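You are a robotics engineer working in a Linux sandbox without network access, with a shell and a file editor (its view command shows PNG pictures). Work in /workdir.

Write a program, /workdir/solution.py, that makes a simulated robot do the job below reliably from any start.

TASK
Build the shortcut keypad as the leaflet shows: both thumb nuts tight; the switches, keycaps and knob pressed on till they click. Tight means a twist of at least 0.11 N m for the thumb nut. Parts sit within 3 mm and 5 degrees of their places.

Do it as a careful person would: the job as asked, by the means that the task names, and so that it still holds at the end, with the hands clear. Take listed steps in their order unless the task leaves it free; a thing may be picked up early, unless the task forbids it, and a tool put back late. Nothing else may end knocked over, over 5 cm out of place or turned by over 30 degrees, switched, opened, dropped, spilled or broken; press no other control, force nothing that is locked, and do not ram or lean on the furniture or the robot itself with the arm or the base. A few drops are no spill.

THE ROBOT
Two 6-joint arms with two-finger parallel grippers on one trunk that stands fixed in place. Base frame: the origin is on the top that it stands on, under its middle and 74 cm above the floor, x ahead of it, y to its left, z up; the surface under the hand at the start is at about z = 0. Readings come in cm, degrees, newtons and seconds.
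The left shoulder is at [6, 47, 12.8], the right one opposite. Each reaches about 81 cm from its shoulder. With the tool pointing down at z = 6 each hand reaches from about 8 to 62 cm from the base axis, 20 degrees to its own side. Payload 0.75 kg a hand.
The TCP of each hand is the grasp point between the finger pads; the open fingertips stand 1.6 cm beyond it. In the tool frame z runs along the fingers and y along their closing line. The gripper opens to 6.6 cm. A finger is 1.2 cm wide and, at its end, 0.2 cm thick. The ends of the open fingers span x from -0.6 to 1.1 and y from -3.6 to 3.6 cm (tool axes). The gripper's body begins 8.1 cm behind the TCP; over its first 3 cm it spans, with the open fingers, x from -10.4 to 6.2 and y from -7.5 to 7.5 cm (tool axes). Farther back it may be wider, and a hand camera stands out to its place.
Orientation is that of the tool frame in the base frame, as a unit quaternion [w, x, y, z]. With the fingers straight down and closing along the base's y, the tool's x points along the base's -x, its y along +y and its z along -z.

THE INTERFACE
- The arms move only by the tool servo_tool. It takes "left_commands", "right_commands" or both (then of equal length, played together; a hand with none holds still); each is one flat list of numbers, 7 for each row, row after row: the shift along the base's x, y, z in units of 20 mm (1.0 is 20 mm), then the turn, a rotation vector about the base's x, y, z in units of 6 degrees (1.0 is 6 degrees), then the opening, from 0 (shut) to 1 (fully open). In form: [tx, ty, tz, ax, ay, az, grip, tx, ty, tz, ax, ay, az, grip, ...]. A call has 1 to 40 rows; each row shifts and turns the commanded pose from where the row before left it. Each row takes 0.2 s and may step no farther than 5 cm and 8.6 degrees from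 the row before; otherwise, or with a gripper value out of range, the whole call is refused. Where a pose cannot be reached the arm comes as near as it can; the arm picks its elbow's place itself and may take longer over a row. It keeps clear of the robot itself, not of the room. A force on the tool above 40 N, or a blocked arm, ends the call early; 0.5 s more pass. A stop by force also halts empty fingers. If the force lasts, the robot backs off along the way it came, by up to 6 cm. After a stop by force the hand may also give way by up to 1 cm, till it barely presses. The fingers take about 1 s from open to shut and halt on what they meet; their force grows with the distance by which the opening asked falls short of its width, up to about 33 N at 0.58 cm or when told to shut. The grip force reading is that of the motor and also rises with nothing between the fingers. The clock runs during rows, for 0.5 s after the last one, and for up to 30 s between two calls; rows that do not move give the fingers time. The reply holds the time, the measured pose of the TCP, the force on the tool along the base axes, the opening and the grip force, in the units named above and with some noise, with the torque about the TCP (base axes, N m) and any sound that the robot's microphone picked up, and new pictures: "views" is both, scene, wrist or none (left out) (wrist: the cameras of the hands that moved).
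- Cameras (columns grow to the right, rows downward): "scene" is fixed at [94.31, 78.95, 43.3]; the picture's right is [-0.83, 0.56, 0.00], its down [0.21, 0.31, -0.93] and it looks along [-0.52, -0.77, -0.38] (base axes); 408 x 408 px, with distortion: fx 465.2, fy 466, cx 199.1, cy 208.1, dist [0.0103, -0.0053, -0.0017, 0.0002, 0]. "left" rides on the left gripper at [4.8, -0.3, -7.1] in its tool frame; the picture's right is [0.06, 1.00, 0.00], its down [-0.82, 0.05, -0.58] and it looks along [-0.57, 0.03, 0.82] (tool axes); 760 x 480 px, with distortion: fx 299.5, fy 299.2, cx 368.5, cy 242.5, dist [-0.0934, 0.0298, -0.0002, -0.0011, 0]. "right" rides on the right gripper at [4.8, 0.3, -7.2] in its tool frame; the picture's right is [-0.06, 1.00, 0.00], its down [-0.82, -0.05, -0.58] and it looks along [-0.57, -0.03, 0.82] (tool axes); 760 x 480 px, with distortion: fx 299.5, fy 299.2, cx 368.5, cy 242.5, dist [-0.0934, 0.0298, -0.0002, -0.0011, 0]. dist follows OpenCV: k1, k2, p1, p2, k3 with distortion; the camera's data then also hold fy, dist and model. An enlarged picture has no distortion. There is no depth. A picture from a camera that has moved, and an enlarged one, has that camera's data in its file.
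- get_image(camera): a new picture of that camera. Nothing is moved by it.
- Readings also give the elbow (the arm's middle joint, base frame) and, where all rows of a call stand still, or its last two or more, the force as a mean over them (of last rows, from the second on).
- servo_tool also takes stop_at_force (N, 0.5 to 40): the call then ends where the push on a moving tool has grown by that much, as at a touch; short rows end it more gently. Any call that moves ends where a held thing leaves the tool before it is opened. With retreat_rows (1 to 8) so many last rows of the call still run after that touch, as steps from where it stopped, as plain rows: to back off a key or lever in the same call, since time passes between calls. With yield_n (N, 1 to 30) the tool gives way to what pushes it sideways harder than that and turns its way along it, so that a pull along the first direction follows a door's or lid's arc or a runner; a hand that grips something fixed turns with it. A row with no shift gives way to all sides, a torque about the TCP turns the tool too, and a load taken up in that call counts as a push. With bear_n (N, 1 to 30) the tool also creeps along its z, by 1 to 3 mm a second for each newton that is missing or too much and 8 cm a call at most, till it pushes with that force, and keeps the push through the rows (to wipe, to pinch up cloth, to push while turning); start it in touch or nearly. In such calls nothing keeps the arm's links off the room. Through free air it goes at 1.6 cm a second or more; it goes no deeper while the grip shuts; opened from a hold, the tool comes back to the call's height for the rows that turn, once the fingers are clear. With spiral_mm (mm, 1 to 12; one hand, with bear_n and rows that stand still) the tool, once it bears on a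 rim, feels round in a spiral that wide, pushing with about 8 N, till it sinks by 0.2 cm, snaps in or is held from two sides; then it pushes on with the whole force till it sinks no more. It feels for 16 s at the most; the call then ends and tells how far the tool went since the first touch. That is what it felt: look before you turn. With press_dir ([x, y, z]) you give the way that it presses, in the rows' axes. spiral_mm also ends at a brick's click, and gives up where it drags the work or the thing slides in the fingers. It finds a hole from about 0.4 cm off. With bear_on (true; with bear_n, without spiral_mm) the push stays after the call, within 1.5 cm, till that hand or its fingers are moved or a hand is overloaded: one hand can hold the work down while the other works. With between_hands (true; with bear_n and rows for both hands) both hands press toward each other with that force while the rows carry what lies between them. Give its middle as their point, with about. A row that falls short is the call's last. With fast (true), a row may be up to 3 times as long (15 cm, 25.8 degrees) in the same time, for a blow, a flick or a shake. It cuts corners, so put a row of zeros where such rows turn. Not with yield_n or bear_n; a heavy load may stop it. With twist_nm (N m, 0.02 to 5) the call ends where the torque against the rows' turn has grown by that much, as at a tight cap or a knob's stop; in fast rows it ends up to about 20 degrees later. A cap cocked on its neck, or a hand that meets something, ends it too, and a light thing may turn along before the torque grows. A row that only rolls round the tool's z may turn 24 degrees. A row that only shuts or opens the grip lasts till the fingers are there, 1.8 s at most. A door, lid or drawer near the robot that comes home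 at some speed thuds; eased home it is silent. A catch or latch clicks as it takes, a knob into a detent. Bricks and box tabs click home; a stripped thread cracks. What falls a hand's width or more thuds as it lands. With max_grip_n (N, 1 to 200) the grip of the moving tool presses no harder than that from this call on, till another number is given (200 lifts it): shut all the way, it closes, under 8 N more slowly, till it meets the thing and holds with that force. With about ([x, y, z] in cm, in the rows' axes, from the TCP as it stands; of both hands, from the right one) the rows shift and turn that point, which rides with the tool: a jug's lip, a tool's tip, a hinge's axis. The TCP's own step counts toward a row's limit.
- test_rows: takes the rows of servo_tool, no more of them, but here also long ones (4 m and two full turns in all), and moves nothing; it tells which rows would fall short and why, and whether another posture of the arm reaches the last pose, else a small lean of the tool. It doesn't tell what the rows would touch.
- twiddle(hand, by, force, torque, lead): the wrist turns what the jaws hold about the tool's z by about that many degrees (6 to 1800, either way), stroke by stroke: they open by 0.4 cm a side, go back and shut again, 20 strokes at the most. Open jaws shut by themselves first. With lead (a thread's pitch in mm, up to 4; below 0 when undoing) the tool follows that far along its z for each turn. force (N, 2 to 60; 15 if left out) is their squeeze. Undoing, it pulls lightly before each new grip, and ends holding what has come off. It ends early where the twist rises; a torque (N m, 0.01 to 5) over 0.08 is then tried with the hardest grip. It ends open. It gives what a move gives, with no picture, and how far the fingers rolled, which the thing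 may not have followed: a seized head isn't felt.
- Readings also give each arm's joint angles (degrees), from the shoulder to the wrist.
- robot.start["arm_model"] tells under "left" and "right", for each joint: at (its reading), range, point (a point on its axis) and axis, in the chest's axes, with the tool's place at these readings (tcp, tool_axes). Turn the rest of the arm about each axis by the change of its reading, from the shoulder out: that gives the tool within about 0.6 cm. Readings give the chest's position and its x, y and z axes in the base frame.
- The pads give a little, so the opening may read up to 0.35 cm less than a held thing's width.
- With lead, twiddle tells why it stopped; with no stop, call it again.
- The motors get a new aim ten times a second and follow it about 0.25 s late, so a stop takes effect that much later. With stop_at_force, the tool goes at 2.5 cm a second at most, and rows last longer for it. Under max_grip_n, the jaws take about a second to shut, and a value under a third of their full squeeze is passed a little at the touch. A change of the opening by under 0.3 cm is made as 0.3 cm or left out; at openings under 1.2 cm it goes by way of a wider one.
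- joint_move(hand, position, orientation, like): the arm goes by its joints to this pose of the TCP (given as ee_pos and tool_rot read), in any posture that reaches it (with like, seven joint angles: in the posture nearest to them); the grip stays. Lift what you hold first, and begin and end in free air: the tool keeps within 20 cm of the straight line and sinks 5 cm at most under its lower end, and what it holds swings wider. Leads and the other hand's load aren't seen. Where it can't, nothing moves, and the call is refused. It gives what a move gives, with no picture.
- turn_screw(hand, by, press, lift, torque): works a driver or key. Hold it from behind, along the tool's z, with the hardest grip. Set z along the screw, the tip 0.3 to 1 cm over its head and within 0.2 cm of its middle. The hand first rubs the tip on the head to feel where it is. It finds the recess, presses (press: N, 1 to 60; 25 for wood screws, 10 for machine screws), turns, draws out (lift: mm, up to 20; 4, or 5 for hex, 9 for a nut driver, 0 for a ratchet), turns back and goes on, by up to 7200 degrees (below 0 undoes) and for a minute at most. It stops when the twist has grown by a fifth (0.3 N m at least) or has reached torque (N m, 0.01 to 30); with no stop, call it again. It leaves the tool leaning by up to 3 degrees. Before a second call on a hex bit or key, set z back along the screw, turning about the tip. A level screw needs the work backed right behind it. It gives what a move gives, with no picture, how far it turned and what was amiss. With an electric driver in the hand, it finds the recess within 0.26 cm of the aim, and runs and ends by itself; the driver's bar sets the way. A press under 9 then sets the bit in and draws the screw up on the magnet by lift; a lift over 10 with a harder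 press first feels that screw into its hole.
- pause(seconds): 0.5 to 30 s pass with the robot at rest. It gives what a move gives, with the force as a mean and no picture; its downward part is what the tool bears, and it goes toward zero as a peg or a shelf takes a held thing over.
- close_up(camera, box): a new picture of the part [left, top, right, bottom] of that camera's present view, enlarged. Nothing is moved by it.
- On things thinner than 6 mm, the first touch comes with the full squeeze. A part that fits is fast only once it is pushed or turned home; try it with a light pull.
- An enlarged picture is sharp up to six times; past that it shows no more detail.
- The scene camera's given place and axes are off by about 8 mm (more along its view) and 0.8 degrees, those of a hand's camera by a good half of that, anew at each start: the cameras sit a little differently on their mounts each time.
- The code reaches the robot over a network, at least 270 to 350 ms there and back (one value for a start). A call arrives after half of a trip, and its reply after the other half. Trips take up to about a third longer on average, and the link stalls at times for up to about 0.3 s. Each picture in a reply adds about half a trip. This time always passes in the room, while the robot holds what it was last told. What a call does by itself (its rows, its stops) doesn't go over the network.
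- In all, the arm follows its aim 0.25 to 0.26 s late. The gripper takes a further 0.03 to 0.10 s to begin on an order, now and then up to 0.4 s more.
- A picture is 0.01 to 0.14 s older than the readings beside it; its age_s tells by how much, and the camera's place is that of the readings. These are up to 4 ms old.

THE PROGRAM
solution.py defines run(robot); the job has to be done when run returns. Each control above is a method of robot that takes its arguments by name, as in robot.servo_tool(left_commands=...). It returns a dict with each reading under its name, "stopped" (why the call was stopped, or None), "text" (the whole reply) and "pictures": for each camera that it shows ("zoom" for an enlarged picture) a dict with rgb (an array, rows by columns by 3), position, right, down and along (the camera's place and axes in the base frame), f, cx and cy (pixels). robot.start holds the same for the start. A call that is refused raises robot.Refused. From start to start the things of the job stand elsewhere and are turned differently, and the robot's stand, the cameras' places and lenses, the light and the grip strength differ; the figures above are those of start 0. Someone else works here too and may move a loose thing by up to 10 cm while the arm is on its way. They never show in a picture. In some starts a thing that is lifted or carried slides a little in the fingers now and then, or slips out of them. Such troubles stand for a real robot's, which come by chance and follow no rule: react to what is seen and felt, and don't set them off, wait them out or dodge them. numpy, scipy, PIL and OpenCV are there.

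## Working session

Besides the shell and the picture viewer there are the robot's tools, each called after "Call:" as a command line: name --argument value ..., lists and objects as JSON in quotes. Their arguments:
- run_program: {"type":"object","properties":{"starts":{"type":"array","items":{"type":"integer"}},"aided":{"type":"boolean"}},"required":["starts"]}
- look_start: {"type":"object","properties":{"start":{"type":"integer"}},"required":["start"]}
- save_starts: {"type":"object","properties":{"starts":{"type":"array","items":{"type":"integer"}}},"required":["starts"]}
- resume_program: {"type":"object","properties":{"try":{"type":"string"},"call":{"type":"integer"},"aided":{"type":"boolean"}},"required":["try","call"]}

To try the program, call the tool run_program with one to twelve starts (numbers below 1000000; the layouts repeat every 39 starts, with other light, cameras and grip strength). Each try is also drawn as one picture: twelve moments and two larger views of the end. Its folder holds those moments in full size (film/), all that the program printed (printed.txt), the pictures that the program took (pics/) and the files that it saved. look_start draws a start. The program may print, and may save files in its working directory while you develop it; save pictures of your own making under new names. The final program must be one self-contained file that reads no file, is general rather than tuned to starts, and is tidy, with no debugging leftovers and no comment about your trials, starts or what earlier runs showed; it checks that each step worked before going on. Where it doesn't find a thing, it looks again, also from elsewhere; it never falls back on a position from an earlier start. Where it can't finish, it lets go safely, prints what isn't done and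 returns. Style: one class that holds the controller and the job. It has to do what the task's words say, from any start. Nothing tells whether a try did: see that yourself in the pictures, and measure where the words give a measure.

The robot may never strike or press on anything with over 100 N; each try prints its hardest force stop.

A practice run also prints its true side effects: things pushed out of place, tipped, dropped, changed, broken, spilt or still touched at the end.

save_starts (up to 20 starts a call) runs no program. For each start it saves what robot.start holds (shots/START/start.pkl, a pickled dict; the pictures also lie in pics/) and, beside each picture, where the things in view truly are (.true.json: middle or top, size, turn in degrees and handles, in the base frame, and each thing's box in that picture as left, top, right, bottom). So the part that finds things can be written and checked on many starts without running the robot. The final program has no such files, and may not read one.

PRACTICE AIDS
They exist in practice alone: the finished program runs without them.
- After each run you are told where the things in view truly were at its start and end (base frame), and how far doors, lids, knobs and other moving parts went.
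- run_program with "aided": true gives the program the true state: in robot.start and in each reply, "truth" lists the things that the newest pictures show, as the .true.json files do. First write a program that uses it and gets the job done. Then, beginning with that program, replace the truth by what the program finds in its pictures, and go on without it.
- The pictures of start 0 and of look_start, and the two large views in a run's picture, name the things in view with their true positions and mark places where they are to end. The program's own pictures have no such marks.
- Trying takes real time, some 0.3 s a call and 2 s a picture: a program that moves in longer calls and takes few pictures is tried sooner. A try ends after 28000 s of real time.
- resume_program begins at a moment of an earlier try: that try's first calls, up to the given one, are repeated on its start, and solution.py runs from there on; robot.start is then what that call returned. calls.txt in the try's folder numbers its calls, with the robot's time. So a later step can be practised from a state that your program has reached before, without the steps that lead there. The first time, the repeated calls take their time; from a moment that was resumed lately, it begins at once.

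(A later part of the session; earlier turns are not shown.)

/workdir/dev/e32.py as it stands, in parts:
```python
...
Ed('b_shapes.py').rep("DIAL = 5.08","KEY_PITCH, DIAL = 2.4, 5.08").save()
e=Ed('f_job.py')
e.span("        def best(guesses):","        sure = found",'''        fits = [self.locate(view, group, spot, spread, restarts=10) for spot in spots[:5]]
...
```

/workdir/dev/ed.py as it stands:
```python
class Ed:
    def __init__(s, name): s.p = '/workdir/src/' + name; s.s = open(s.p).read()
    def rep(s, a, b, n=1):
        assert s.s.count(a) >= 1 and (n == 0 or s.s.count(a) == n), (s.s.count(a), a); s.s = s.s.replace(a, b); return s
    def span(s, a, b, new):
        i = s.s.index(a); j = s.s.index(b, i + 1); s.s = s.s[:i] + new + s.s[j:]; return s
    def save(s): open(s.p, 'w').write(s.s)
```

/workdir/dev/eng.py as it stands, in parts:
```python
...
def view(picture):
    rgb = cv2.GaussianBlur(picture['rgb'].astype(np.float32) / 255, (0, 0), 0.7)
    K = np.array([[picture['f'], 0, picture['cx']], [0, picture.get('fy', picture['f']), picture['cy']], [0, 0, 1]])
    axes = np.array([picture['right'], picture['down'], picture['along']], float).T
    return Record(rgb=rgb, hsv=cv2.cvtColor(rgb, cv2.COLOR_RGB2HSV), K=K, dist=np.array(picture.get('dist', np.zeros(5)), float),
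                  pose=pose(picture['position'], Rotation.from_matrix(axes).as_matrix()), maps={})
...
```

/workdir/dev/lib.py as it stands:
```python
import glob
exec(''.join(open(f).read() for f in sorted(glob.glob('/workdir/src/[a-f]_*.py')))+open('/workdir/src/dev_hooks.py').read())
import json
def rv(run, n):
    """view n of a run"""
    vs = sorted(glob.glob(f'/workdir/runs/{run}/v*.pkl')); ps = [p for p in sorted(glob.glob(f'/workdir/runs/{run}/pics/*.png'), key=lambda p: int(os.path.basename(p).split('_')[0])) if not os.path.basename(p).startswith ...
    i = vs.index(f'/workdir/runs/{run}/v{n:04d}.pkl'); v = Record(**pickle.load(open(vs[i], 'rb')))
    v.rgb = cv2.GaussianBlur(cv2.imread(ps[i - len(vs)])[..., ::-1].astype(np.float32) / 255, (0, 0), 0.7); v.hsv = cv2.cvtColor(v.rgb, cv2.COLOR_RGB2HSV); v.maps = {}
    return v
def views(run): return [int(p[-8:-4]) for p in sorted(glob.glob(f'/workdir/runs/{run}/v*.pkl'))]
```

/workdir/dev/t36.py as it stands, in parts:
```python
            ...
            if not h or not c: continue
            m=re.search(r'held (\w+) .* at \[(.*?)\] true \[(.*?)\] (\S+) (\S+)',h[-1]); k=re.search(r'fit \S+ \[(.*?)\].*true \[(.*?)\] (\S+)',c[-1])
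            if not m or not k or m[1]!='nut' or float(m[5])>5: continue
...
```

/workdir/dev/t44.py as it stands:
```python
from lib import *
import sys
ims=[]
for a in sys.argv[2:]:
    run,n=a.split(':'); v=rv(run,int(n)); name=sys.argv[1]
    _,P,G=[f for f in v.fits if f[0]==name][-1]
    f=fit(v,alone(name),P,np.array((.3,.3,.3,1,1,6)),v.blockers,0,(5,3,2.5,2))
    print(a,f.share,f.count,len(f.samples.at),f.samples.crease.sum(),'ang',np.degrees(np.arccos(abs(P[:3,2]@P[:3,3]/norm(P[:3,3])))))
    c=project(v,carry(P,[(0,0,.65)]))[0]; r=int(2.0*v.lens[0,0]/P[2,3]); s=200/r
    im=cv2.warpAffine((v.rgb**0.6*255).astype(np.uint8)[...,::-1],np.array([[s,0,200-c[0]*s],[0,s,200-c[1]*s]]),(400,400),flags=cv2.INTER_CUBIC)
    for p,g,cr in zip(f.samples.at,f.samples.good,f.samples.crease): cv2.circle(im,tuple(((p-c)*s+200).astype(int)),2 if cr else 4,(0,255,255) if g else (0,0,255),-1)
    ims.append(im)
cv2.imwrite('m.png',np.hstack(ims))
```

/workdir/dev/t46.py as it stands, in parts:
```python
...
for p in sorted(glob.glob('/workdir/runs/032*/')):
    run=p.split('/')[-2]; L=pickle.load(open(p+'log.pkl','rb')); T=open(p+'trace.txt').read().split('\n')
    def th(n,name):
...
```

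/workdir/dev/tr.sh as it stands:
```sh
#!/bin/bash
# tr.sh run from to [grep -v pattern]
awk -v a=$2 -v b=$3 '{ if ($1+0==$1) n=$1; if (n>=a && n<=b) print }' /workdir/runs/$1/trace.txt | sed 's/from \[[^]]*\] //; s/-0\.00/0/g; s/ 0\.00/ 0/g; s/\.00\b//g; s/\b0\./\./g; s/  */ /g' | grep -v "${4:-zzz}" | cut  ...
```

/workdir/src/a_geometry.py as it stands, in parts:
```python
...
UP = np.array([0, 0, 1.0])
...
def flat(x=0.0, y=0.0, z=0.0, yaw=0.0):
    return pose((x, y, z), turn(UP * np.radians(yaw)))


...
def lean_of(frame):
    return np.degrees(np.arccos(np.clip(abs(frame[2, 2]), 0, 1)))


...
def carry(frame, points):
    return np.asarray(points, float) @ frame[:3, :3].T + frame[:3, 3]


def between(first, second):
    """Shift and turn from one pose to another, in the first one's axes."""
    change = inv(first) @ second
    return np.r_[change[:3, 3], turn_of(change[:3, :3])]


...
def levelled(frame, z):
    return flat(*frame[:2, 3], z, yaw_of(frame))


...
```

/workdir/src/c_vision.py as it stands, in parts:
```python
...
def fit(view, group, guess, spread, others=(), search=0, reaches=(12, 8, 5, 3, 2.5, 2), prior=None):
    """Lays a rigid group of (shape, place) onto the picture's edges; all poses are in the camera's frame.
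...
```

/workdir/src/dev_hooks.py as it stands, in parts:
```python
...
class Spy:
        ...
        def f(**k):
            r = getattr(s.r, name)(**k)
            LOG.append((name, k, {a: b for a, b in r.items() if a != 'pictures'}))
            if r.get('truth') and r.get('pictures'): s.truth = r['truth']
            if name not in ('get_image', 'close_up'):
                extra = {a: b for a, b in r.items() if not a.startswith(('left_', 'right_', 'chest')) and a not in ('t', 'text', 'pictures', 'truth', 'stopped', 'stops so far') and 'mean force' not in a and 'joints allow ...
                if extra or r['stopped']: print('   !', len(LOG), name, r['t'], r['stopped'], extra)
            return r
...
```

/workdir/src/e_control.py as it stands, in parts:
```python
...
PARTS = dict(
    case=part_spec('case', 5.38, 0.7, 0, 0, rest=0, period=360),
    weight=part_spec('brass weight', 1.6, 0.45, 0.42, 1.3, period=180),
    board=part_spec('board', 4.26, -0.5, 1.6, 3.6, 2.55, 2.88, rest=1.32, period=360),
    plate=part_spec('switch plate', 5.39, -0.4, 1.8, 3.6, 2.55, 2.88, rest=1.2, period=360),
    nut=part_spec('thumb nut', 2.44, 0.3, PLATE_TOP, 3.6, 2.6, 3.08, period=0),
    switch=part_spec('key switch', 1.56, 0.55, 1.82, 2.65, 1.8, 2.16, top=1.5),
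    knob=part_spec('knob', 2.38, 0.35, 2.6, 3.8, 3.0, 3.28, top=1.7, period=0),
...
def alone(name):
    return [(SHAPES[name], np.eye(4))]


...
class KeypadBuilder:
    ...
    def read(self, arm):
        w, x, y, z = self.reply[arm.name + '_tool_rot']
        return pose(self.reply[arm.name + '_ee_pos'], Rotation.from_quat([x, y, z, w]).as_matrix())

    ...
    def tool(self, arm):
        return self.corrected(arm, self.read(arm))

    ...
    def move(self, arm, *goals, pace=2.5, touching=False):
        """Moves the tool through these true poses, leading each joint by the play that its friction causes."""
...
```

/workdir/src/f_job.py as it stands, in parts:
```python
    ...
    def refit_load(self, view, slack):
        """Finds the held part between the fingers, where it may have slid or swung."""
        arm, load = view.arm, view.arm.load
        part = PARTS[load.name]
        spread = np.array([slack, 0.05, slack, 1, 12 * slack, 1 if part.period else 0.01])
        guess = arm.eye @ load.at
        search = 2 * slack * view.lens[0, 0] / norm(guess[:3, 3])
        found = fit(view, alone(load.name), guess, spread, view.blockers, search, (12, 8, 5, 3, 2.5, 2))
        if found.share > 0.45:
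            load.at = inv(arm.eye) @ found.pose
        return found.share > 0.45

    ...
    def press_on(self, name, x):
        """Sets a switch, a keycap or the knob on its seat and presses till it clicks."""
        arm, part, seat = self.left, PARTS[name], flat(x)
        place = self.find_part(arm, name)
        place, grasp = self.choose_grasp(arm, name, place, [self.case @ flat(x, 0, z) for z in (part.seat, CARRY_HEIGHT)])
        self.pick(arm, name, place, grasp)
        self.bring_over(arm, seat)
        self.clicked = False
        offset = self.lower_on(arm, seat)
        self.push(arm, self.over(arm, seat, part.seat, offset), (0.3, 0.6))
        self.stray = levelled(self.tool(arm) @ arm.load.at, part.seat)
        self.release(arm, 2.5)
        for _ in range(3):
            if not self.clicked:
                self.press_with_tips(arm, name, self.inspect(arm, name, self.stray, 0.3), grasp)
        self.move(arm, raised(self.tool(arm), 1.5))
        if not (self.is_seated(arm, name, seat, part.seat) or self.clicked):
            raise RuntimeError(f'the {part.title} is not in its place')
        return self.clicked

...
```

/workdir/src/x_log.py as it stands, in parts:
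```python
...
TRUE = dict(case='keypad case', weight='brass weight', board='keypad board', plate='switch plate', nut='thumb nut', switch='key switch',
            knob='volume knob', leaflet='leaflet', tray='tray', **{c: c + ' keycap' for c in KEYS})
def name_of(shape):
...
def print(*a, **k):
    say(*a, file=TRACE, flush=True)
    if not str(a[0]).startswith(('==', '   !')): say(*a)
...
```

```bash
cd /workdir; W=210 dev/tr.sh 032_start17 590 645 "level\|bring_case\|recover" | head -90
```

```text
 590 1118.7 > mv l [44.53 20.94 6.74 -11.98 -.61 92.89] err [.04 -.12 .14 -.26 -.22 .16] F [4.7, -3.2, .5] sp 13.2 load z 5.08
 591 1118.7 . held yellow True share .74 n 172 moved [-.02 -.05 -.22 .42 4.98 .20] at [44.66 20.17 4.86 -5.31 -.17 93.28] true [44.6, 20.6, 5.6] 94.0 0 d [.06 -.43]
 592 1123.5 > mv l [36.82 1.67 8.07 -6.96 -.16 88.66] err [.04 .09 -.10 .28 .17 .08] F [-3.8, 6.0, -2.4] sp 4.4 load z 5.90
 593 1123.5 . held yellow True share .96 n 48 moved [-.01 .04 -.01 -.25 -.48 -.22] at [36.86 1.29 5.89 .75 -.10 88.79] true [37.1, 2.0, 6.6] 90.0 6 d [-.24 -.71]
 593 1123.5 . fit case+plate+jaws [36.89 4.14 .08 -.42 .12 88.81] share .98 n 103 true [37.0, 4.9, 1.6] 90.0 0 d [-.11 -.76]
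 594 1126.2 > mv l [36.84 1.69 6.49 -7.44 .09 88.77] err [-.13 .03 -.26 .05 .14 .06] F [-.9, .8, -1.8] sp 4.4 load z 4.14
 595 1126.2 . held yellow True share .79 n 41 moved [0 0 .02 0 -.37 -.17] at [36.70 1.22 4.16 .43 .13 88.70] true [36.9, 1.9, 4.9] 90.0 5 d [-.20 -.68]
 595 1126.2 . fit case+plate+jaws [36.86 4.17 0 -.13 .03 88.86] share .99 n 101 true [37.0, 4.9, 1.6] 90.0 0 d [-.14 -.73]
 595 1126.2 lower_on left [-3 0 0 0 0 0]
 601 1139.4 > st l [36.80 1.70 5.76 -7.81 .07 88.99] True (-.2 -.7 .0 -.2) (1.1 -.3 -.3 -.1) (.5 -.5 -1.2 -.1) (-.7 1.2 -.8 .0) (.1 .0 1.8 -.1) (-.5 .3 .4 -.1) F [-4.4, 5.2, -2.0] sp 4.3
 602 1141.4 > mv l [36.80 1.70 4.91 -7.81 .07 88.99] err [.12 -.11 .20 -.02 .04 -.06] F [-1.3, 1.7, 8.2] sp 4.1 load z 3.05
 603 1143.5 > mv l [36.80 1.70 4.74 -7.81 .07 88.99] err [.13 -.18 .41 -.27 -.36 -.04] F [7.9, -10.4, 1.4] sp 4.0 load z 3.10
 604 1145.5 > mv l [36.72 1.82 4.44 -7.81 .07 88.99] err [.18 -.24 .70 -.52 -.60 -.02] F [7.5, -13.3, 1.5] sp 4.1 load z 3.09
 604 1145.5 release left 2.50
 606 1149.2 > mv l [36.87 1.63 7.61 -8.41 -.43 88.93] err [.06 0 -.11 -.01 .01 .24] F [5.2, -6.8, .6] sp 4.9
 607 1149.2 . fit yellow [36.89 1.08 2.95 0 -.02 88.82] share 0 n 14 true [46.9, 11.3, .9] 75.0 93 d [-10.01 -10.22]
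Setback with the yellow keycap: the yellow keycap is not where it was expected.
 608 1152.1 > mv l [36.93 1.63 10 -8.41 -.45 89.18] err [.03 0 -.01 -.07 -.07 .09] F [.2, -.3, -2.3] sp 4.2
 608 1152.1 press_on yellow -3
 608 1152.1 find_part left yellow
 609 1155.6 > mv l [36.92 -1.10 16.39 -20 0 90] err [.02 .01 -.05 -.13 -.10 .04] F [-.5, .9, -1.5] sp 3.1
 610 1155.6 . fit yellow [25.14 -8.19 2.31 0 -.03 63.27] share .19 n 16 true [46.9, 11.3, .9] 75.0 93 d [-21.76 -19.49]
 610 1155.6 . fit yellow [28.57 13.10 2.33 .01 .02 60.60] share .44 n 18 true [46.9, 11.3, .9] 75.0 93 d [-18.33 1.80]
 610 1155.6 . fit yellow [45.86 9.57 2.30 -.02 .02 65.83] share .47 n 19 true [46.9, 11.3, .9] 75.0 93 d [-1.04 -1.73]
 610 1155.6 . fit yellow [39.19 15.39 2.31 -.01 .02 95.13] share .41 n 15 true [46.9, 11.3, .9] 75.0 93 d [-7.71 4.09]
 610 1155.6 spot_part view yellow [36.92 1.05 2.30] 15 -> None
 610 1155.6 . fit yellow [46.78 10.65 .15 0 .01 63.18] share .41 n 16 true [46.9, 11.3, .9] 75.0 93 d [-.12 -.65]
 610 1155.6 . fit yellow [32.16 13.54 .20 0 -.02 88.88] share .31 n 17 true [46.9, 11.3, .9] 75.0 93 d [-14.74 2.24]
 610 1155.6 spot_part view yellow [36.92 1.05 .20] 15 -> None
 612 1167.8 > mv l [38.93 .31 16.39 -6.84 -18.79 160] err [.04 -.14 .17 .12 .06 -.06] F [-.7, .1, -.8] sp 3.0
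 613 1167.8 . fit yellow [27.91 12.85 2.26 .01 .02 66.11] share .35 n 16 true [46.9, 11.3, .9] 75.0 93 d [-18.99 1.55]
 613 1167.8 . fit yellow [46.12 9.49 2.29 0 .01 66.09] share .36 n 18 true [46.9, 11.3, .9] 75.0 93 d [-.78 -1.81]
 613 1167.8 . fit yellow [33.13 12.58 2.29 -.01 -.01 87.58] share .38 n 17 true [46.9, 11.3, .9] 75.0 93 d [-13.77 1.28]
 613 1167.8 spot_part view yellow [36.92 1.05 2.30] 15 -> None
 613 1167.8 spot_part view yellow [36.92 1.05 .20] 15 -> None
 614 1176.0 > mv l [29.71 3.67 16.60 0 0 -20] err [.06 -.15 .14 -.25 -.18 .10] F [.0, .1, -.9] sp 4.5
 615 1176.0 . fit yellow [28.60 12.25 2.30 .03 .02 91.08] share .30 n 23 true [46.9, 11.3, .9] 75.0 93 d [-18.30 .95]
 615 1176.0 . fit yellow [45.17 9.77 2.25 .03 0 64.10] share .40 n 8 true [46.9, 11.3, .9] 75.0 93 d [-1.73 -1.53]
 615 1176.0 . fit yellow [26.79 -9.92 2.31 -.02 .03 68.82] share .33 n 25 true [46.9, 11.3, .9] 75.0 93 d [-20.11 -21.22]
 615 1176.0 spot_part view yellow [36.92 1.05 2.30] 15 -> None
 615 1176.0 . fit yellow [28.97 12.89 .20 .01 0 91.81] share .36 n 30 true [46.9, 11.3, .9] 75.0 93 d [-17.93 1.59]
 615 1176.0 . fit yellow [47.10 10.15 .21 .01 -.01 87.53] share .60 n 12 true [46.9, 11.3, .9] 75.0 93 d [.20 -1.15]
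 615 1176.0 spot_part view yellow [36.92 1.05 .20] 15 -> [47.29 10.20 0 0 0 87.53]
 615 1176.0 choose_grasp left yellow [47.29 10.20 0 0 0 87.53] ([36.80 1.18 2.98 0 0 88.86],[36.80 1.18 6 0 0 88.86]) -> ([47.29 10.20 0 0 0 87.53],[.66 0 1.83 0 12 0])
 615 1176.0 pick left yellow [47.29 10.20 0 0 0 87.53] [.66 0 1.83 0 12 0]
 616 1182.8 > mv l [47.32 10.86 6.83 -11.99 .52 87.53] err [-.03 -.14 .25 .24 .22 -.15] F [-7.8, 6.1, -2.2] sp 5.2
 617 1182.8 . fit tray [50.77 27.86 -.02 .01 -.04 93.04] share 1 n 35 true [50.7, 28.6, .6] 94.0 0 d [.07 -.74]
 617 1182.8 . fit yellow [46.95 11.07 0 -.02 -.01 85.67] share .27 n 26 true [46.9, 11.3, .9] 75.0 93 d [.05 -.23]
Setback with the yellow keycap: the yellow keycap is not where it was expected.
 618 1185.9 > mv l [47.29 10.72 10 -11.74 .76 87.41] err [.07 .02 -.18 .33 .17 .14] F [-2.8, 1.7, -1.2] sp 4.1
 618 1185.9 press_on yellow -3
 618 1185.9 find_part left yellow
 619 1189.2 > mv l [47.29 8.06 16.39 -20 0 90] err [.04 .13 -.07 .32 .17 -.11] F [4.3, -2.3, 1.7] sp 2.4
 620 1189.2 . fit yellow [47.08 10.57 2.31 .02 0 65.59] share .33 n 17 true [46.9, 11.3, .9] 75.0 93 d [.18 -.73]
 620 1189.2 . fit yellow [33.66 6.06 2.30 .01 -.02 68.62] share .20 n 13 true [46.9, 11.3, .9] 75.0 93 d [-13.24 -5.24]
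 620 1189.2 spot_part view yellow [47.29 10.20 2.30] 15 -> None
 620 1189.2 . fit yellow [46.96 11.02 .23 0 -.01 67.71] share .67 n 21 true [46.9, 11.3, .9] 75.0 93 d [.06 -.28]
 620 1189.2 spot_part view yellow [47.29 10.20 .20] 15 -> [46.95 11.06 0 0 0 67.71]
 620 1189.2 choose_grasp left yellow [46.95 11.06 0 0 0 67.71] ([36.80 1.18 2.98 0 0 88.86],[36.80 1.18 6 0 0 88.86]) -> ([46.95 11.06 0 0 0 67.71],[.66 0 1.83 0 12 0])
 620 1189.2 pick left yellow [46.95 11.06 0 0 0 67.71] [.66 0 1.83 0 12 0]
 621 1193.6 > mv l [47.20 11.67 6.83 -11.10 4.55 67.71] err [.05 -.03 -.22 .22 .04 .21] F [3.1, -1.3, -1.3] sp 4.5
 622 1193.6 . fit tray [50.91 27.88 0 .08 -.05 93.02] share 1 n 30 true [50.7, 28.6, .6] 94.0 0 d [.21 -.72]
 622 1193.6 . fit yellow [46.61 11.14 .05 -.02 -.02 71.95] share .40 n 25 true [46.9, 11.3, .9] 75.0 93 d [-.29 -.16]
Setback with the yellow keycap: the yellow keycap is not where it was expected.
 623 1196.6 > mv l [47.25 11.64 10 -10.90 4.56 67.92] err [.03 -.06 .08 0 0 0] F [6.9, -6.0, .5] sp 3.5
 623 1196.6 press_on yellow -3
 623 1196.6 find_part left yellow
 624 1200.1 > mv l [46.95 8.92 16.39 -20 0 90] err [-.08 0 .14 .07 .08 -.26] F [-7.1, 5.5, -4.2] sp 3.2
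 625 1200.1 . fit yellow [46.52 10.82 2.31 .03 .01 76.19] share .44 n 24 true [46.9, 11.3, .9] 75.0 93 d [-.38 -.48]
 625 1200.1 . fit yellow [33.69 5.40 2.30 -.01 -.01 123.07] share .16 n 11 true [46.9, 11.3, .9] 75.0 93 d [-13.21 -5.90]
 625 1200.1 spot_part view yellow [46.95 11.06 2.30] 15 -> None
 625 1200.1 . fit yellow [47.01 10.98 .22 -.02 .01 66.94] share .56 n 21 true [46.9, 11.3, .9] 75.0 93 d [.11 -.32]
 625 1200.1 spot_part view yellow [46.95 11.06 .20] 15 -> None
 626 1205.2 > mv l [39.75 8.44 16.60 0 0 20] err [-.01 -.12 -.08 -.02 .24 -.03] F [2.5, -2.6, 1.0] sp 2.8
 627 1205.2 . fit yellow [45.84 10.21 2.27 .01 .01 98.20] share .47 n 18 true [46.9, 11.3, .9] 75.0 93 d [-1.06 -1.09]
 627 1205.2 . fit yellow [39.06 15.34 2.29 .01 .01 89.90] share .33 n 17 true [46.9, 11.3, .9] 75.0 93 d [-7.84 4.04]
 627 1205.2 spot_part view yellow [46.95 11.06 2.30] 15 -> None
 627 1205.2 . fit yellow [46.92 10.79 .20 0 .01 72.06] share .50 n 20 true [46.9, 11.3, .9] 75.0 93 d [.02 -.51]
 627 1205.2 spot_part view yellow [46.95 11.06 .20] 15 -> None
 628 1214.4 > mv l [48.97 10.33 16.39 -6.84 -18.79 160] err [.01 -.02 -.16 -.09 .16 .12] F [6.6, -6.4, 2.4] sp 3.1
 629 1214.4 . fit yellow [47.16 10.54 2.28 -.04 -.01 68.70] share .56 n 26 true [46.9, 11.3, .9] 75.0 93 d [.26 -.76]
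 629 1214.4 . fit yellow [34.31 15.68 2.31 -.01 0 91.99] share .35 n 17 true [46.9, 11.3, .9] 75.0 93 d [-12.59 4.38]
 629 1214.4 spot_part view yellow [46.95 11.06 2.30] 15 -> None
 629 1214.4 . fit yellow [46.78 10.64 .20 -.01 -.02 71.16] share .61 n 20 true [46.9, 11.3, .9] 75.0 93 d [-.12 -.66]
 629 1214.4 . fit yellow [32.28 9.63 .19 .01 -.01 127.35] share .33 n 10 true [46.9, 11.3, .9] 75.0 93 d [-14.62 -1.67]
 629 1214.4 spot_part view yellow [46.95 11.06 .20] 15 -> [46.75 10.64 0 0 0 71.16]
 629 1214.4 choose_grasp left yellow [46.75 10.64 0 0 0 71.16] ([36.80 1.18 2.98 0 0 88.86],[36.80 1.18 6 0 0 88.86]) -> ([46.75 10.64 0 0 0 71.16],[.66 0 1.83 0 12 0])
 629 1214.4 pick left yellow [46.75 10.64 0 0 0 71.16] [.66 0 1.83 0 12 0]
 631 1226.6 > mv l [46.97 11.26 6.83 -11.36 3.88 71.16] err [-.05 -.12 0 .23 .20 .03] F [-6.6, 5.3, -3.0] sp 4.7
 632 1226.6 . fit tray [50.87 27.89 0 .06 -.03 93.07] share 1 n 26 true [50.7, 28.6, .6] 94.0 0 d [.17 -.71]
```

```bash
cd /workdir/dev; W=210 ./tr.sh 032_start17 580 590 "level" | head -30; python3 t44.py yellow 032_start17:591 032_start17:593 032_start17:595 032_start17:622; python3 - <<'E'
import pickle
L=pickle.load(open('/workdir/runs/032_start17/log.pkl','rb'))
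for n in range(600,608):
    r=L[n-1][2]; t=r.get('truth'); t=t['things'] if isinstance(t,dict) else t or []
    print(n,L[n-1][0],r.get('left_opening'),r.get('left_finger_force'),r.get('left_contact_force'),r.get('heard'),[(x['name'],x['centre'],x['tilt']) for x in t if 'yellow' in x['name'] or 'case' in x['name']])
E
```

```text
 580 1103.8 > mv l [50.71 26.17 16.39 -20 0 90] err [-.10 0 .17 .06 -.11 -.28] F [1.7, -1.1, .0] sp 7.4
 581 1103.8 . fit tray [50.65 28.57 -.11 .82 .07 93.41] share .99 n 172 true [50.7, 28.6, .6] 94.0 0 d [-.05 -.03]
 581 1103.8 . fit yellow [44.57 20.48 .48 -.04 .02 94.27] share .89 n 37 true [44.6, 20.6, 1.0] 94.0 0 d [-.03 -.12]
 581 1103.8 . fit yellow [55.73 35.64 .44 -.01 -.02 125.20] share .44 n 11 true [44.6, 20.6, 1.0] 94.0 0 d [11.13 15.04]
 581 1103.8 . fit yellow [39.03 45.44 .52 -.02 0 121.02] share .38 n 14 true [44.6, 20.6, 1.0] 94.0 0 d [-5.57 24.84]
 581 1103.8 spot_part view yellow [50.67 28.33 .45] 22 -> [44.56 20.48 .45 0 0 94.27]
 581 1103.8 choose_grasp left yellow [44.56 20.48 .45 0 0 94.27] ([36.87 1.20 2.98 0 0 88.93],[36.87 1.20 6 0 0 88.93]) -> ([44.56 20.48 .45 0 0 94.27],[.66 0 1.83 0 12 0])
 581 1103.8 pick left yellow [44.56 20.48 .45 0 0 94.27] [.66 0 1.83 0 12 0]
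 582 1107.8 > mv l [44.51 21.13 7.28 -11.97 -.89 94.27] err [.13 -.02 0 -.08 -.03 .06] F [7.8, -3.3, .0] sp 13.2
 583 1107.8 . fit tray [50.79 27.99 .01 -.24 -.03 92.76] share .93 n 145 true [50.7, 28.6, .6] 94.0 0 d [.09 -.61]
 583 1107.8 . fit yellow [44.59 20.21 .47 -.10 .07 93.25] share 1 n 48 true [44.6, 20.6, 1.0] 94.0 0 d [-.01 -.39]
 584 1107.8 . fit yellow [44.57 20.22 .52 -.86 -.20 92.81] share 1 n 311 true [44.6, 20.6, 1.0] 94.0 0 d [-.03 -.38]
 585 1111.3 > mv l [44.54 20.87 4.35 -11.99 -.59 92.81] err [-.08 .02 .16 -.02 .01 .05] F [-4.7, 2.4, -2.2] sp 13.7
 586 1111.3 . fit yellow [44.59 20.27 .43 -.01 0 92.60] share 1 n 51 true [44.6, 20.6, 1.0] 94.0 0 d [-.01 -.33]
 587 1111.3 . fit yellow [44.56 20.28 .41 -.75 -.19 92.89] share 1 n 320 true [44.6, 20.6, 1.0] 94.0 0 d [-.04 -.32]
 588 1114.7 > mv l [44.53 20.94 2.24 -11.98 -.61 92.89] err [.01 -.04 0 .06 .07 -.29] F [-.3, -.9, 3.3] sp 13.1
 588 1114.7 > st l [44.53 20.94 2.24 -11.98 -.61 92.89] True F [-.3, -.9, 3.3] sp 13.1
 589 1116.1 clasp yellow 1.73 F [-.6, .7, 5.1]
 590 1118.7 > mv l [44.53 20.94 6.74 -11.98 -.61 92.89] err [.04 -.12 .14 -.26 -.22 .16] F [4.7, -3.2, .5] sp 13.2 load z 5.08
032_start17:591 0.7314814814814815 173 268 160 ang 16.267678036882785
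032_start17:593 0.5666666666666667 64 83 53 ang 15.747441135502457
032_start17:595 0.8928571428571429 55 82 54 ang 15.396942141020741
032_start17:622 0.43333333333333335 21 65 35 ang 8.207979410223912
600 servo_tool 1.73 32.6 [4.2, -3.7, 0.5] None [('keypad case', [37.0, 4.9, 1.6], 0), ('yellow keycap', [37.0, 1.9, 4.7], 4)]
601 servo_tool 1.73 33.2 [-4.4, 5.2, -2.0] None [('keypad case', [37.0, 4.9, 1.6], 0), ('yellow keycap', [37.0, 1.9, 4.5], 4)]
602 servo_tool 1.73 33.5 [-1.3, 1.7, 8.2] None [('keypad case', [37.0, 4.9, 1.6], 0), ('yellow keycap', [37.1, 1.8, 3.8], 4)]
603 servo_tool 1.73 32.8 [7.9, -10.4, 1.4] None [('keypad case', [37.0, 4.9, 1.6], 0), ('yellow keycap', [37.2, 1.7, 3.9], 4)]
604 servo_tool 1.73 32.8 [7.5, -13.3, 1.5] None [('keypad case', [37.0, 4.9, 1.6], 0), ('yellow keycap', [37.1, 1.8, 3.9], 4)]
605 servo_tool 2.92 0.1 [6.0, -9.0, -0.4] None [('keypad case', [37.0, 4.9, 1.6], 0), ('yellow keycap', [46.9, 11.3, 0.9], 93)]
606 servo_tool 2.92 0.0 [5.2, -6.8, 0.6] None [('keypad case', [37.0, 4.9, 1.6], 0), ('yellow keycap', [46.9, 11.3, 0.9], 93)]
607 get_image None None None None [('keypad case', [37.0, 4.9, 1.6], 0), ('yellow keycap', [46.9, 11.3, 0.9], 93)]
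```

View /workdir/dev/m.png

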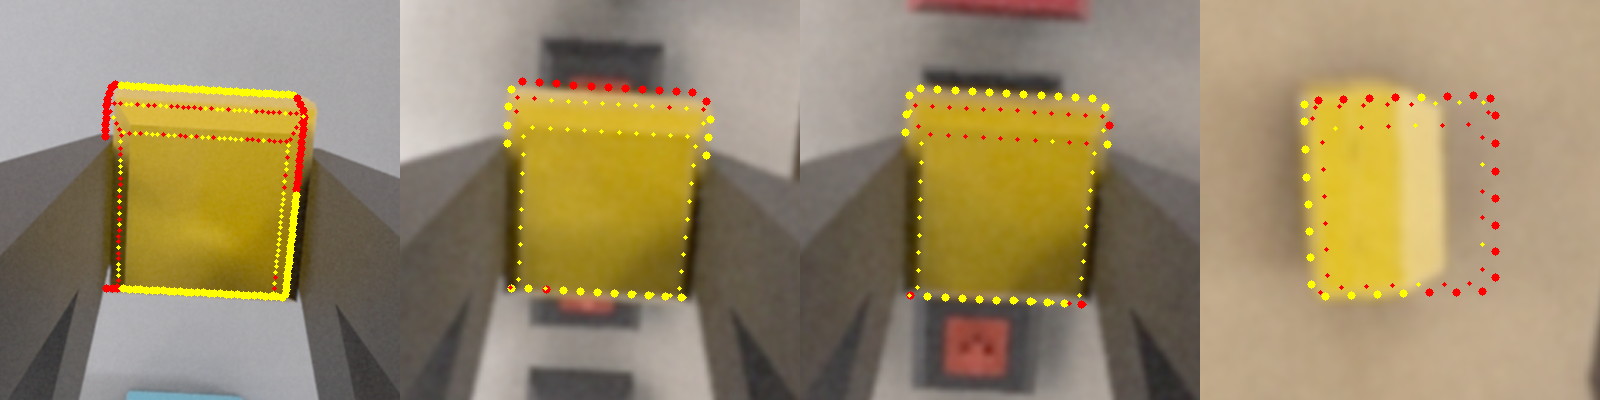

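```bash
cd /workdir/dev; cat > t50.py <<'E'
# chains of held fits with truth
from lib import *
import re,sys
TN=dict(nut='thumb nut',knob='volume knob',switch='key switch')
chains=[]
for p in sorted(glob.glob('/workdir/runs/03[12]*/')):
    run=p.split('/')[-2]; L=pickle.load(open(p+'log.pkl','rb')); T=open(p+'trace.txt').read().split('\n')
    def th(n,name):
        t=L[n-1][2].get('truth'); t=t['things'] if isinstance(t,dict) else t or []
        return [x for x in t if name in x['name']]
    cur=None; seen=set()
    for i,l in enumerate(T):
        if ' pick ' in l:
            name=l.split()[4]; cur=dict(run=run,name=name,tilt=float(l.split('[')[2].split()[4]),views=[]) if PARTS[name].period<=90 else None
            if cur: chains.append(cur)
        if cur and '. held '+cur['name'] in l:
            n=int(l.split()[0])
            if n in seen: continue
            seen.add(n); w=pickle.load(open(p+f'v{n:04d}.pkl','rb'))
            G=[f for f in w['fits'] if f[0]==cur['name']][0][2]; P=[f for f in w['fits'] if f[0]==cur['name']][-1][1]
            d=dict(n=n,G=G,P=P,zoom=w['lens'][0,0]>400,C=None)
            at=np.array(re.search(r' at \[(.*?)\]',l)[1].split()[:2],float)
            ks=th(n,TN.get(cur['name'],cur['name']))
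            if not ks: continue
            k=min(ks,key=lambda k:norm(np.subtract(k['centre'][:2],at))); d['ktilt']=k['tilt']
            nxt=[x for x in T[i+1:i+4] if '. held' not in x]
            if 'fit case' in nxt[0] and len(nxt)>1 and 'level' in nxt[1]:
                m=int(nxt[0].split()[0]); w=pickle.load(open(p+f'v{m:04d}.pkl','rb')); c=th(m,'keypad case')
                if c:
                    d['C']=[f for f in w['fits'] if f[0].startswith('case')][-1][1]; d['true']=carry(inv(flat(*c[0]['centre'][:2],0,c[0]['yaw'])),k['centre'])
            cur['views'].append(d)
pickle.dump(chains,open('chains.pkl','wb'))
H=dict(nut=.7,knob=.85,switch=.75)
for name in ('switch','red','yellow','green','blue','nut','knob'):
    E=[]
    for c in chains:
        if c['name']!=name: continue
        for j,d in enumerate(c['views']):
            if d['C'] is None: continue
            rel=inv(d['C'])@d['P']; e=carry(rel,UP*H.get(name,.586))-d['true']; s=-np.sign(inv(d['C'])[0,3]-rel[0,3])
            E.append((e[0]*s,e[1]*s,e[2],abs(lean_of(rel)-d['ktilt'])))
            if j<3 and (abs(e[0])>.2 or abs(e[2]-.05)>.2 or E[-1][3]>3.5): print('  ',c['run'],name,d['n'],j,np.round(E[-1],2),d['ktilt'])
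    E=np.array(E); print(name,len(E),E.mean(0).round(2),E.std(0).round(2))
E
python3 t50.py
```

```text
   031_start4 switch 639 1 [-0.01  0.03 -0.07  3.54] 4
   031_start8 switch 535 2 [0.14 0.03 0.01 9.73] 1
switch 210 [ 0.02 -0.01  0.03  0.87] [0.06 0.06 0.05 1.08]
red 42 [-0.02 -0.01  0.03  0.68] [0.06 0.06 0.04 0.52]
   032_start17 yellow 593 1 [-0.    0.08 -0.22  4.8 ] 6
   032_start17 yellow 595 2 [ 0.03 -0.   -0.17  4.44] 5
yellow 43 [-0.02  0.01  0.07  0.92] [0.06 0.05 0.08 0.91]
   032_start11 green 621 1 [0.2  0.07 0.01 0.78] 1
   032_start11 green 623 2 [0.27 0.05 0.03 0.72] 1
green 45 [0.03 0.   0.06 0.76] [0.08 0.08 0.04 0.64]
   032_start11 blue 670 2 [-0.21  0.    0.45  0.18] 1
blue 41 [0.01 0.   0.07 0.64] [0.08 0.07 0.07 0.31]
   031_start13 nut 269 2 [0.21 0.02 0.09 0.09] 0
   031_start2 nut 120 1 [-0.01 -0.02  0.49  0.37] 0
   031_start2 nut 122 2 [-0.01 -0.04  0.4   0.42] 0
   031_start5 nut 248 1 [ 0.26 -0.07 -0.06  0.37] 0
   031_start5 nut 250 2 [ 0.26 -0.06 -0.05  0.2 ] 0
   031_start5 nut 272 1 [  0.56  -0.01  -1.33 145.81] 146
   031_start5 nut 274 2 [  0.62  -0.01  -1.29 145.92] 146
   031_start5 nut 295 1 [  0.4   -0.02  -0.44 149.65] 150
   031_start5 nut 297 2 [  0.4   -0.06  -0.42 149.83] 150
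   031_start7 nut 125 1 [ 0.28  0.08 -0.18  0.3 ] 0
   031_start7 nut 127 2 [ 0.24  0.03 -0.21  0.19] 0
   031_start7 nut 144 1 [ 0.28  0.1  -0.7  80.72] 81
   031_start7 nut 146 2 [ 0.34 -0.   -0.75 80.89] 81
   031_start7 nut 167 1 [ -0.05   0.08  -0.11 178.72] 179
   031_start7 nut 169 2 [ -0.03   0.07  -0.17 179.98] 180
   032_start18 nut 261 1 [ 0.08 -0.03 -0.15  0.47] 1
   032_start18 nut 264 2 [ 0.11 -0.05 -0.22  0.48] 1
nut 160 [ 0.05 -0.01  0.03  7.48] [ 0.11  0.08  0.21 31.22]
knob 88 [-0.03 -0.    0.16  1.07] [0.08 0.07 0.06 1.58]
```

```bash
cd /workdir/dev; cat > t51.py <<'E'
from lib import *
import sys
chains=pickle.load(open('chains.pkl','rb'))
H=dict(nut=.7,knob=.85,switch=.75)
def old(view,name,guess,slack):
    part=PARTS[name]; spread=np.array([slack,0.05,slack,1,12*slack,1 if part.period else .01])
    return fit(view,alone(name),guess,spread,view.blockers,2*slack*view.lens[0,0]/norm(guess[:3,3]),(12,8,5,3,2.5,2))
def multi(view,name,guess,slack):
    part=PARTS[name]; spread=np.array([slack,0.05,slack,1,12*slack,1 if part.period else .01])
    search=2*slack*view.lens[0,0]/norm(guess[:3,3])
    fits=[fit(view,alone(name),guess,spread,view.blockers,search,(12,8,5,3,2.5,2))]
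    firm=fit(view,alone(name),guess,spread*(.3,.5,.1,.3,.1,.5),view.blockers,0,(12,8,5) if search<50 else (20,12,8,5))
    fits.append(fit(view,alone(name),firm.pose,spread,view.blockers,0,(5,3,2.5,2),guess))
    return max(fits,key=lambda f:f.count/(1+.02*((between(guess,f.pose)/np.r_[spread[:3],np.radians(spread[3:])])**2).sum()))
names=sys.argv[1].split(',')
R={}
for c in chains:
    name=c['name']
    if name not in names or (name=='nut' and c['run'][:3]=='031'): continue
    vs=[rv(c['run'],d['n']) for d in c['views'][:4]]
    for var in (old,multi):
        g=c['views'][0]['G']
        for j,(d,v) in enumerate(zip(c['views'],vs)):
            v.blockers=v.blockers[:2]
            f=var(v,name,g,.3 if d['zoom'] else .15)
            if f.share<=.45: f=var(v,name,g,.7)
            if f.share>.45: g=f.pose
            if d['C'] is None: continue
            rel=inv(d['C'])@g; e=carry(rel,UP*H.get(name,.586))-d['true']; s=-np.sign(inv(d['C'])[0,3]-rel[0,3])
            E=(e[0]*s,e[1]*s,e[2],abs(lean_of(rel)-d['ktilt']),f.share); R.setdefault((name,var.__name__),[]).append(E)
            if abs(e[0])>.2 or abs(e[2]-.05)>.2 or E[3]>3.5: print('  ',var.__name__,c['run'],name,d['n'],j,np.round(E,2),d['ktilt'])
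for k,E in R.items(): print(k,len(E),np.mean(E,0).round(2),np.std(E,0).round(3))
E
(timeout 550 python3 t51.py red,yellow,green,blue > o1.txt &  timeout 550 python3 t51.py switch,nut,knob > o2.txt; wait); cat o1.txt o2.txt
```

```text
Traceback (most recent call last):
  File "/workdir/dev/t51.py", line 22, in <module>
    g=c['views'][0]['G']
      ~~~~~~~~~~^^^
IndexError: list index out of range
Traceback (most recent call last):
  File "/workdir/dev/t51.py", line 22, in <module>
    g=c['views'][0]['G']
      ~~~~~~~~~~^^^
IndexError: list index out of range
```

```bash
cd /workdir/dev; sed -i "s/if name not in names or/if name not in names or not c['views'] or/" t51.py; export OMP_NUM_THREADS=1 OPENBLAS_NUM_THREADS=1; (timeout 550 python3 t51.py red,yellow,green,blue > o1.txt &  timeout 550 python3 t51.py switch,nut,knob > o2.txt; wait); cat o1.txt o2.txt
```

```text
   old 031_start6 yellow 612 1 [ 0.1   0.03 -0.21  3.76  0.96] 1
   old 031_start6 yellow 614 2 [ 0.07  0.01 -0.04  3.67  0.96] 1
   old 031_start6 yellow 622 3 [ 0.03  0.04 -0.06  3.55  0.96] 1
   old 032_start11 green 621 1 [0.2  0.07 0.01 0.78 0.96] 1
   old 032_start11 green 623 2 [0.27 0.05 0.03 0.72 0.92] 1
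   old 032_start11 green 628 3 [0.24 0.03 0.01 0.99 0.96] 1
   multi 032_start11 green 621 1 [0.2  0.07 0.01 0.79 0.96] 1
   multi 032_start11 green 623 2 [0.27 0.05 0.04 0.71 0.92] 1
   multi 032_start11 green 628 3 [0.24 0.03 0.01 0.99 0.96] 1
   old 032_start11 blue 670 2 [-0.21  0.    0.45  0.18  0.53] 1
   multi 032_start11 blue 670 2 [-0.22  0.    0.47  0.14  0.53] 1
   multi 032_start17 red 565 1 [-0.13  0.03  0.03  4.65  0.78] 2
   multi 032_start17 red 567 2 [-0.12  0.05  0.09  4.96  0.94] 2
   old 032_start17 yellow 593 1 [-0.    0.08 -0.22  4.8   0.96] 6
   old 032_start17 yellow 595 2 [ 0.03 -0.   -0.17  4.44  0.79] 5
('red', 'old') 42 [-0.02 -0.01  0.03  0.69  0.87] [0.06 0.06 0.04 0.52 0.09]
('red', 'multi') 42 [-0.03 -0.01  0.04  0.76  0.87] [0.06 0.06 0.04 0.96 0.1 ]
('yellow', 'old') 42 [-0.01  0.01  0.05  1.22  0.96] [0.07 0.05 0.09 1.2  0.04]
('yellow', 'multi') 42 [-0.02  0.01  0.08  0.77  0.97] [0.06 0.06 0.05 0.52 0.04]
('green', 'old') 41 [0.02 0.01 0.05 0.77 0.94] [0.08 0.07 0.04 0.66 0.08]
('green', 'multi') 41 [0.02 0.02 0.06 0.61 0.96] [0.08 0.05 0.04 0.35 0.04]
('blue', 'old') 41 [0.01 0.   0.07 0.64 0.94] [0.08 0.07 0.07 0.31 0.1 ]
('blue', 'multi') 41 [0.01 0.   0.07 0.6  0.94] [0.09 0.07 0.07 0.27 0.1 ]
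   old 031_start4 switch 639 1 [-0.01  0.03 -0.08  3.56  0.88] 4
   old 031_start8 switch 535 2 [0.14 0.03 0.01 9.76 0.77] 1
   old 031_start8 switch 545 3 [-0.01  0.1  -0.03 10.7   0.53] 11
   old 032_start15 knob 725 1 [ 0.22  0.03 -0.06  0.26  0.77] 1
   multi 032_start15 knob 725 1 [ 0.22  0.03 -0.06  0.25  0.77] 1
   multi 032_start15 knob 728 2 [ 0.2  -0.    0.    0.43  0.78] 2
   old 032_start16 knob 858 3 [ 0.05 -0.07  0.29  7.66  0.84] 8
   multi 032_start16 knob 858 3 [ 0.05 -0.07  0.29  7.66  0.84] 8
   old 032_start17 nut 294 3 [0.09 0.   0.09 3.82 1.  ] 4
   multi 032_start17 nut 294 3 [0.09 0.   0.09 3.82 1.  ] 4
   old 032_start18 nut 261 1 [ 0.08 -0.03 -0.15  0.47  0.95] 1
   old 032_start18 nut 264 2 [ 0.11 -0.05 -0.22  0.48  0.99] 1
   multi 032_start18 nut 264 2 [ 0.09 -0.04 -0.19  0.42  0.97] 1
   old 032_start19 nut 336 3 [-0.02 -0.04  0.27  0.46  1.  ] 0
   multi 032_start19 nut 336 3 [-0.02 -0.04  0.27  0.47  1.  ] 0
('switch', 'old') 190 [ 0.02 -0.    0.03  0.85  0.74] [0.06 0.06 0.05 1.11 0.13]
('switch', 'multi') 190 [ 0.02 -0.    0.03  0.61  0.73] [0.06 0.06 0.05 0.31 0.13]
('knob', 'old') 63 [ 0.04 -0.    0.05  0.68  0.84] [0.07 0.06 0.06 1.04 0.05]
('knob', 'multi') 63 [ 0.04 -0.    0.05  0.66  0.84] [0.07 0.06 0.06 1.03 0.05]
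('nut', 'old') 76 [ 0.   -0.01  0.06  0.48  0.99] [0.06 0.08 0.08 0.5  0.01]
('nut', 'multi') 76 [ 0.   -0.01  0.06  0.48  0.99] [0.06 0.08 0.08 0.5  0.01]
```

```bash
cd /workdir/dev; python3 - <<'E'
s=open('t51.py').read()
s=s.replace("names=sys.argv",'''def two(view,name,guess,slack):
    part=PARTS[name]; spread=np.array([slack,0.05,slack,1,12*slack,1 if part.period else .01])
    search=2*slack*view.lens[0,0]/norm(guess[:3,3])
    slid=fit(view,alone(name),guess,spread,view.blockers,search,(12,8,5,3,2.5,2))
    kept=fit(view,alone(name),guess,spread*(.3,.5,.15,.3,.15,.7),view.blockers,0,(20,12,8,5,3,2.5,2)[2*(search<50):])
    return slid if slid.count>1.12*kept.count else kept
def two2(view,name,guess,slack):
    part=PARTS[name]; spread=np.array([slack,0.05,slack,1,12*slack,1 if part.period else .01])
    search=2*slack*view.lens[0,0]/norm(guess[:3,3])
    fits=[fit(view,alone(name),guess,spread*k,view.blockers,search*k[0],(12,8,5,3,2.5,2)) for k in (np.ones(6),(.3,.5,.1,.3,.1,.7))]
    return fits[0] if fits[0].count>1.12*fits[1].count else fits[1]
names=sys.argv''').replace("(old,multi)","(two,two2)")
open('t51.py','w').write(s)
E
export OMP_NUM_THREADS=1 OPENBLAS_NUM_THREADS=1; (timeout 550 python3 t51.py red,yellow,green,blue > o1.txt &  timeout 550 python3 t51.py switch,nut,knob > o2.txt; wait); cat o1.txt o2.txt
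```

```text
   two 032_start10 blue 752 1 [0.2  0.07 0.05 0.28 1.  ] 0
   two2 032_start10 blue 752 1 [0.2  0.07 0.06 0.28 1.  ] 0
   two 032_start11 green 621 1 [0.2  0.08 0.02 0.12 0.96] 1
   two 032_start11 green 623 2 [0.28 0.05 0.01 0.   0.92] 1
   two 032_start11 green 628 3 [ 0.25  0.03 -0.02  0.32  0.96] 1
   two2 032_start11 green 623 2 [0.28 0.05 0.01 0.18 0.92] 1
   two2 032_start11 green 628 3 [ 0.25  0.03 -0.01  0.17  0.96] 1
   two 032_start11 blue 670 2 [-0.21  0.    0.45  0.12  0.53] 1
   two2 032_start11 blue 670 2 [-0.21  0.    0.45  0.1   0.53] 1
   two 032_start17 yellow 593 1 [-0.    0.08 -0.22  4.8   0.96] 6
   two 032_start17 yellow 595 2 [ 0.04 -0.   -0.18  4.78  0.81] 5
('red', 'two') 42 [-0.03 -0.01  0.05  0.5   0.87] [0.06 0.06 0.03 0.32 0.1 ]
('red', 'two2') 42 [-0.02 -0.01  0.05  0.44  0.87] [0.06 0.06 0.03 0.31 0.1 ]
('yellow', 'two') 42 [-0.01  0.01  0.04  0.77  0.97] [0.06 0.05 0.07 0.98 0.04]
('yellow', 'two2') 42 [-0.01  0.01  0.06  0.53  0.97] [0.06 0.06 0.05 0.36 0.04]
('green', 'two') 41 [0.02 0.02 0.06 0.42 0.96] [0.08 0.05 0.04 0.4  0.04]
('green', 'two2') 41 [0.02 0.02 0.06 0.41 0.96] [0.08 0.05 0.04 0.39 0.04]
('blue', 'two') 41 [0.02 0.   0.06 0.4  0.94] [0.08 0.07 0.07 0.26 0.1 ]
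('blue', 'two2') 41 [0.02 0.   0.06 0.39 0.94] [0.08 0.07 0.07 0.27 0.1 ]
   two 032_start11 knob 708 3 [-0.1   0.13  0.21  6.11  0.87] 0
   two2 032_start11 knob 708 3 [-0.1   0.13  0.21  6.12  0.87] 0
   two 032_start16 knob 858 3 [ 0.05 -0.07  0.3   7.67  0.84] 8
   two2 032_start16 knob 858 3 [ 0.04 -0.07  0.31  7.67  0.84] 8
   two 032_start17 nut 294 3 [0.09 0.01 0.12 3.88 1.  ] 4
   two2 032_start17 nut 294 3 [0.09 0.01 0.12 3.88 1.  ] 4
   two 032_start18 nut 264 2 [ 0.08 -0.05 -0.17  0.18  0.95] 1
   two2 032_start18 nut 264 2 [ 0.08 -0.05 -0.17  0.2   0.95] 1
   two2 032_start21 nut 133 3 [ 0.06 -0.04 -0.16  1.11  0.9 ] 0
('switch', 'two') 190 [ 0.   -0.01  0.09  0.4   0.74] [0.06 0.06 0.05 0.28 0.13]
('switch', 'two2') 190 [-0.   -0.01  0.09  0.38  0.74] [0.06 0.06 0.05 0.26 0.13]
('knob', 'two') 63 [-0.   -0.    0.12  0.71  0.81] [0.07 0.06 0.07 1.22 0.07]
('knob', 'two2') 63 [-0.01 -0.    0.12  0.7   0.81] [0.07 0.06 0.07 1.22 0.07]
('nut', 'two') 76 [ 0.01 -0.01  0.05  0.47  0.99] [0.06 0.08 0.08 0.53 0.02]
('nut', 'two2') 76 [ 0.01 -0.01  0.05  0.48  0.99] [0.06 0.08 0.09 0.53 0.02]
```

```bash
cd /workdir/dev; python3 - <<'E'
from ed import Ed
e=Ed('f_job.py')
e.rep('''        found = fit(view, alone(load.name), guess, spread, view.blockers, search, (12, 8, 5, 3, 2.5, 2))
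''','''        found = fit(view, alone(load.name), guess, spread, view.blockers, search)
        if part.period <= 90:
            unmoved = fit(view, alone(load.name), guess, spread * (0.3, 0.5, 0.1, 0.3, 0.1, 0.7), view.blockers, 0.3 * search)
            found = found if found.count > 1.12 * unmoved.count else unmoved
''')
e.rep('''        self.stray = levelled(self.tool(arm) @ arm.load.at, part.seat)
''','''        self.move(arm, self.tool(arm), touching=True)  # eases the push, lest the part shoot out of the opening fingers
        self.stray = levelled(self.tool(arm) @ arm.load.at, part.seat)
''')
e.save()
E
cd ..; grep -h "Setback\|Then" runs/029*/trace.txt runs/03*/trace.txt | sort | uniq -c | sort -rn; grep -l "slipped" runs/0*/trace.txt
```

```text
     25 Setback with the thumb nut: the case is not where it was expected.
     14 Setback with the knob: the knob is not where it was expected.
     12 Setback with the thumb nut: the thumb nut does not get tight.
      9 Setback with the thumb nut: the thumb nut is not where it was expected.
      8 Setback with the key switch: there is no room to work on the case.
      7 Setback with the yellow keycap: the yellow keycap is not where it was expected.
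      7 Setback with the yellow keycap: no loose yellow keycap is to be seen.
      7 Setback with the thumb nut: the fingers missed the thumb nut.
      6 Setback with the thumb nut: the thumb nut is not down on the plate.
      6 Setback with the brass weight: the fingers missed the brass weight.
      4 Setback with the thumb nut: the thumb nut has not caught on its stud.
      4 Setback with the switch plate: the switch plate is not in its place.
      4 Setback with the knob: the knob does not go onto its seat.
      4 Setback with the key switch: the key switch is not where it was expected.
      3 Setback with the knob: the case is nowhere to be seen.
      3 Setback with the brass weight: no loose brass weight is to be seen.
      3 Setback with the board: the case is nowhere to be seen.
      2 Setback with the knob: no loose knob is to be seen.
      1 Setback with the yellow keycap: the yellow keycap slipped out of the fingers.
      1 Setback with the yellow keycap: the left hand was stopped (stopped in row 15 (left hand): the held thing left the tool; the commanded pose is now the measured one).
      1 Setback with the yellow keycap: the fingers missed the yellow keycap.
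      1 Setback with the thumb nut: the thumb nut does not go onto its seat.
      1 Setback with the switch plate: the right hand was stopped (stopped in row 6 (right hand): the held thing left the tool; the commanded pose is now the measured one).
      1 Setback with the key switch: the key switch does not go onto its seat.
      1 Setback with the brass weight: the right hand was stopped (stopped in row 8 (right hand): the held thing left the tool; the commanded pose is now the measured one).
      1 Setback with the brass weight: the right hand was stopped (stopped in row 6 (right hand): the held thing left the tool; the commanded pose is now the measured one).
      1 Setback with the brass weight: the brass weight is not where it was expected.
      1 Setback with the brass weight: the brass weight is not in its place.
      1 Setback with the board: the fingers missed the board.
      1 Setback with the board: the board is not in its place.
runs/031_start4/trace.txt
```

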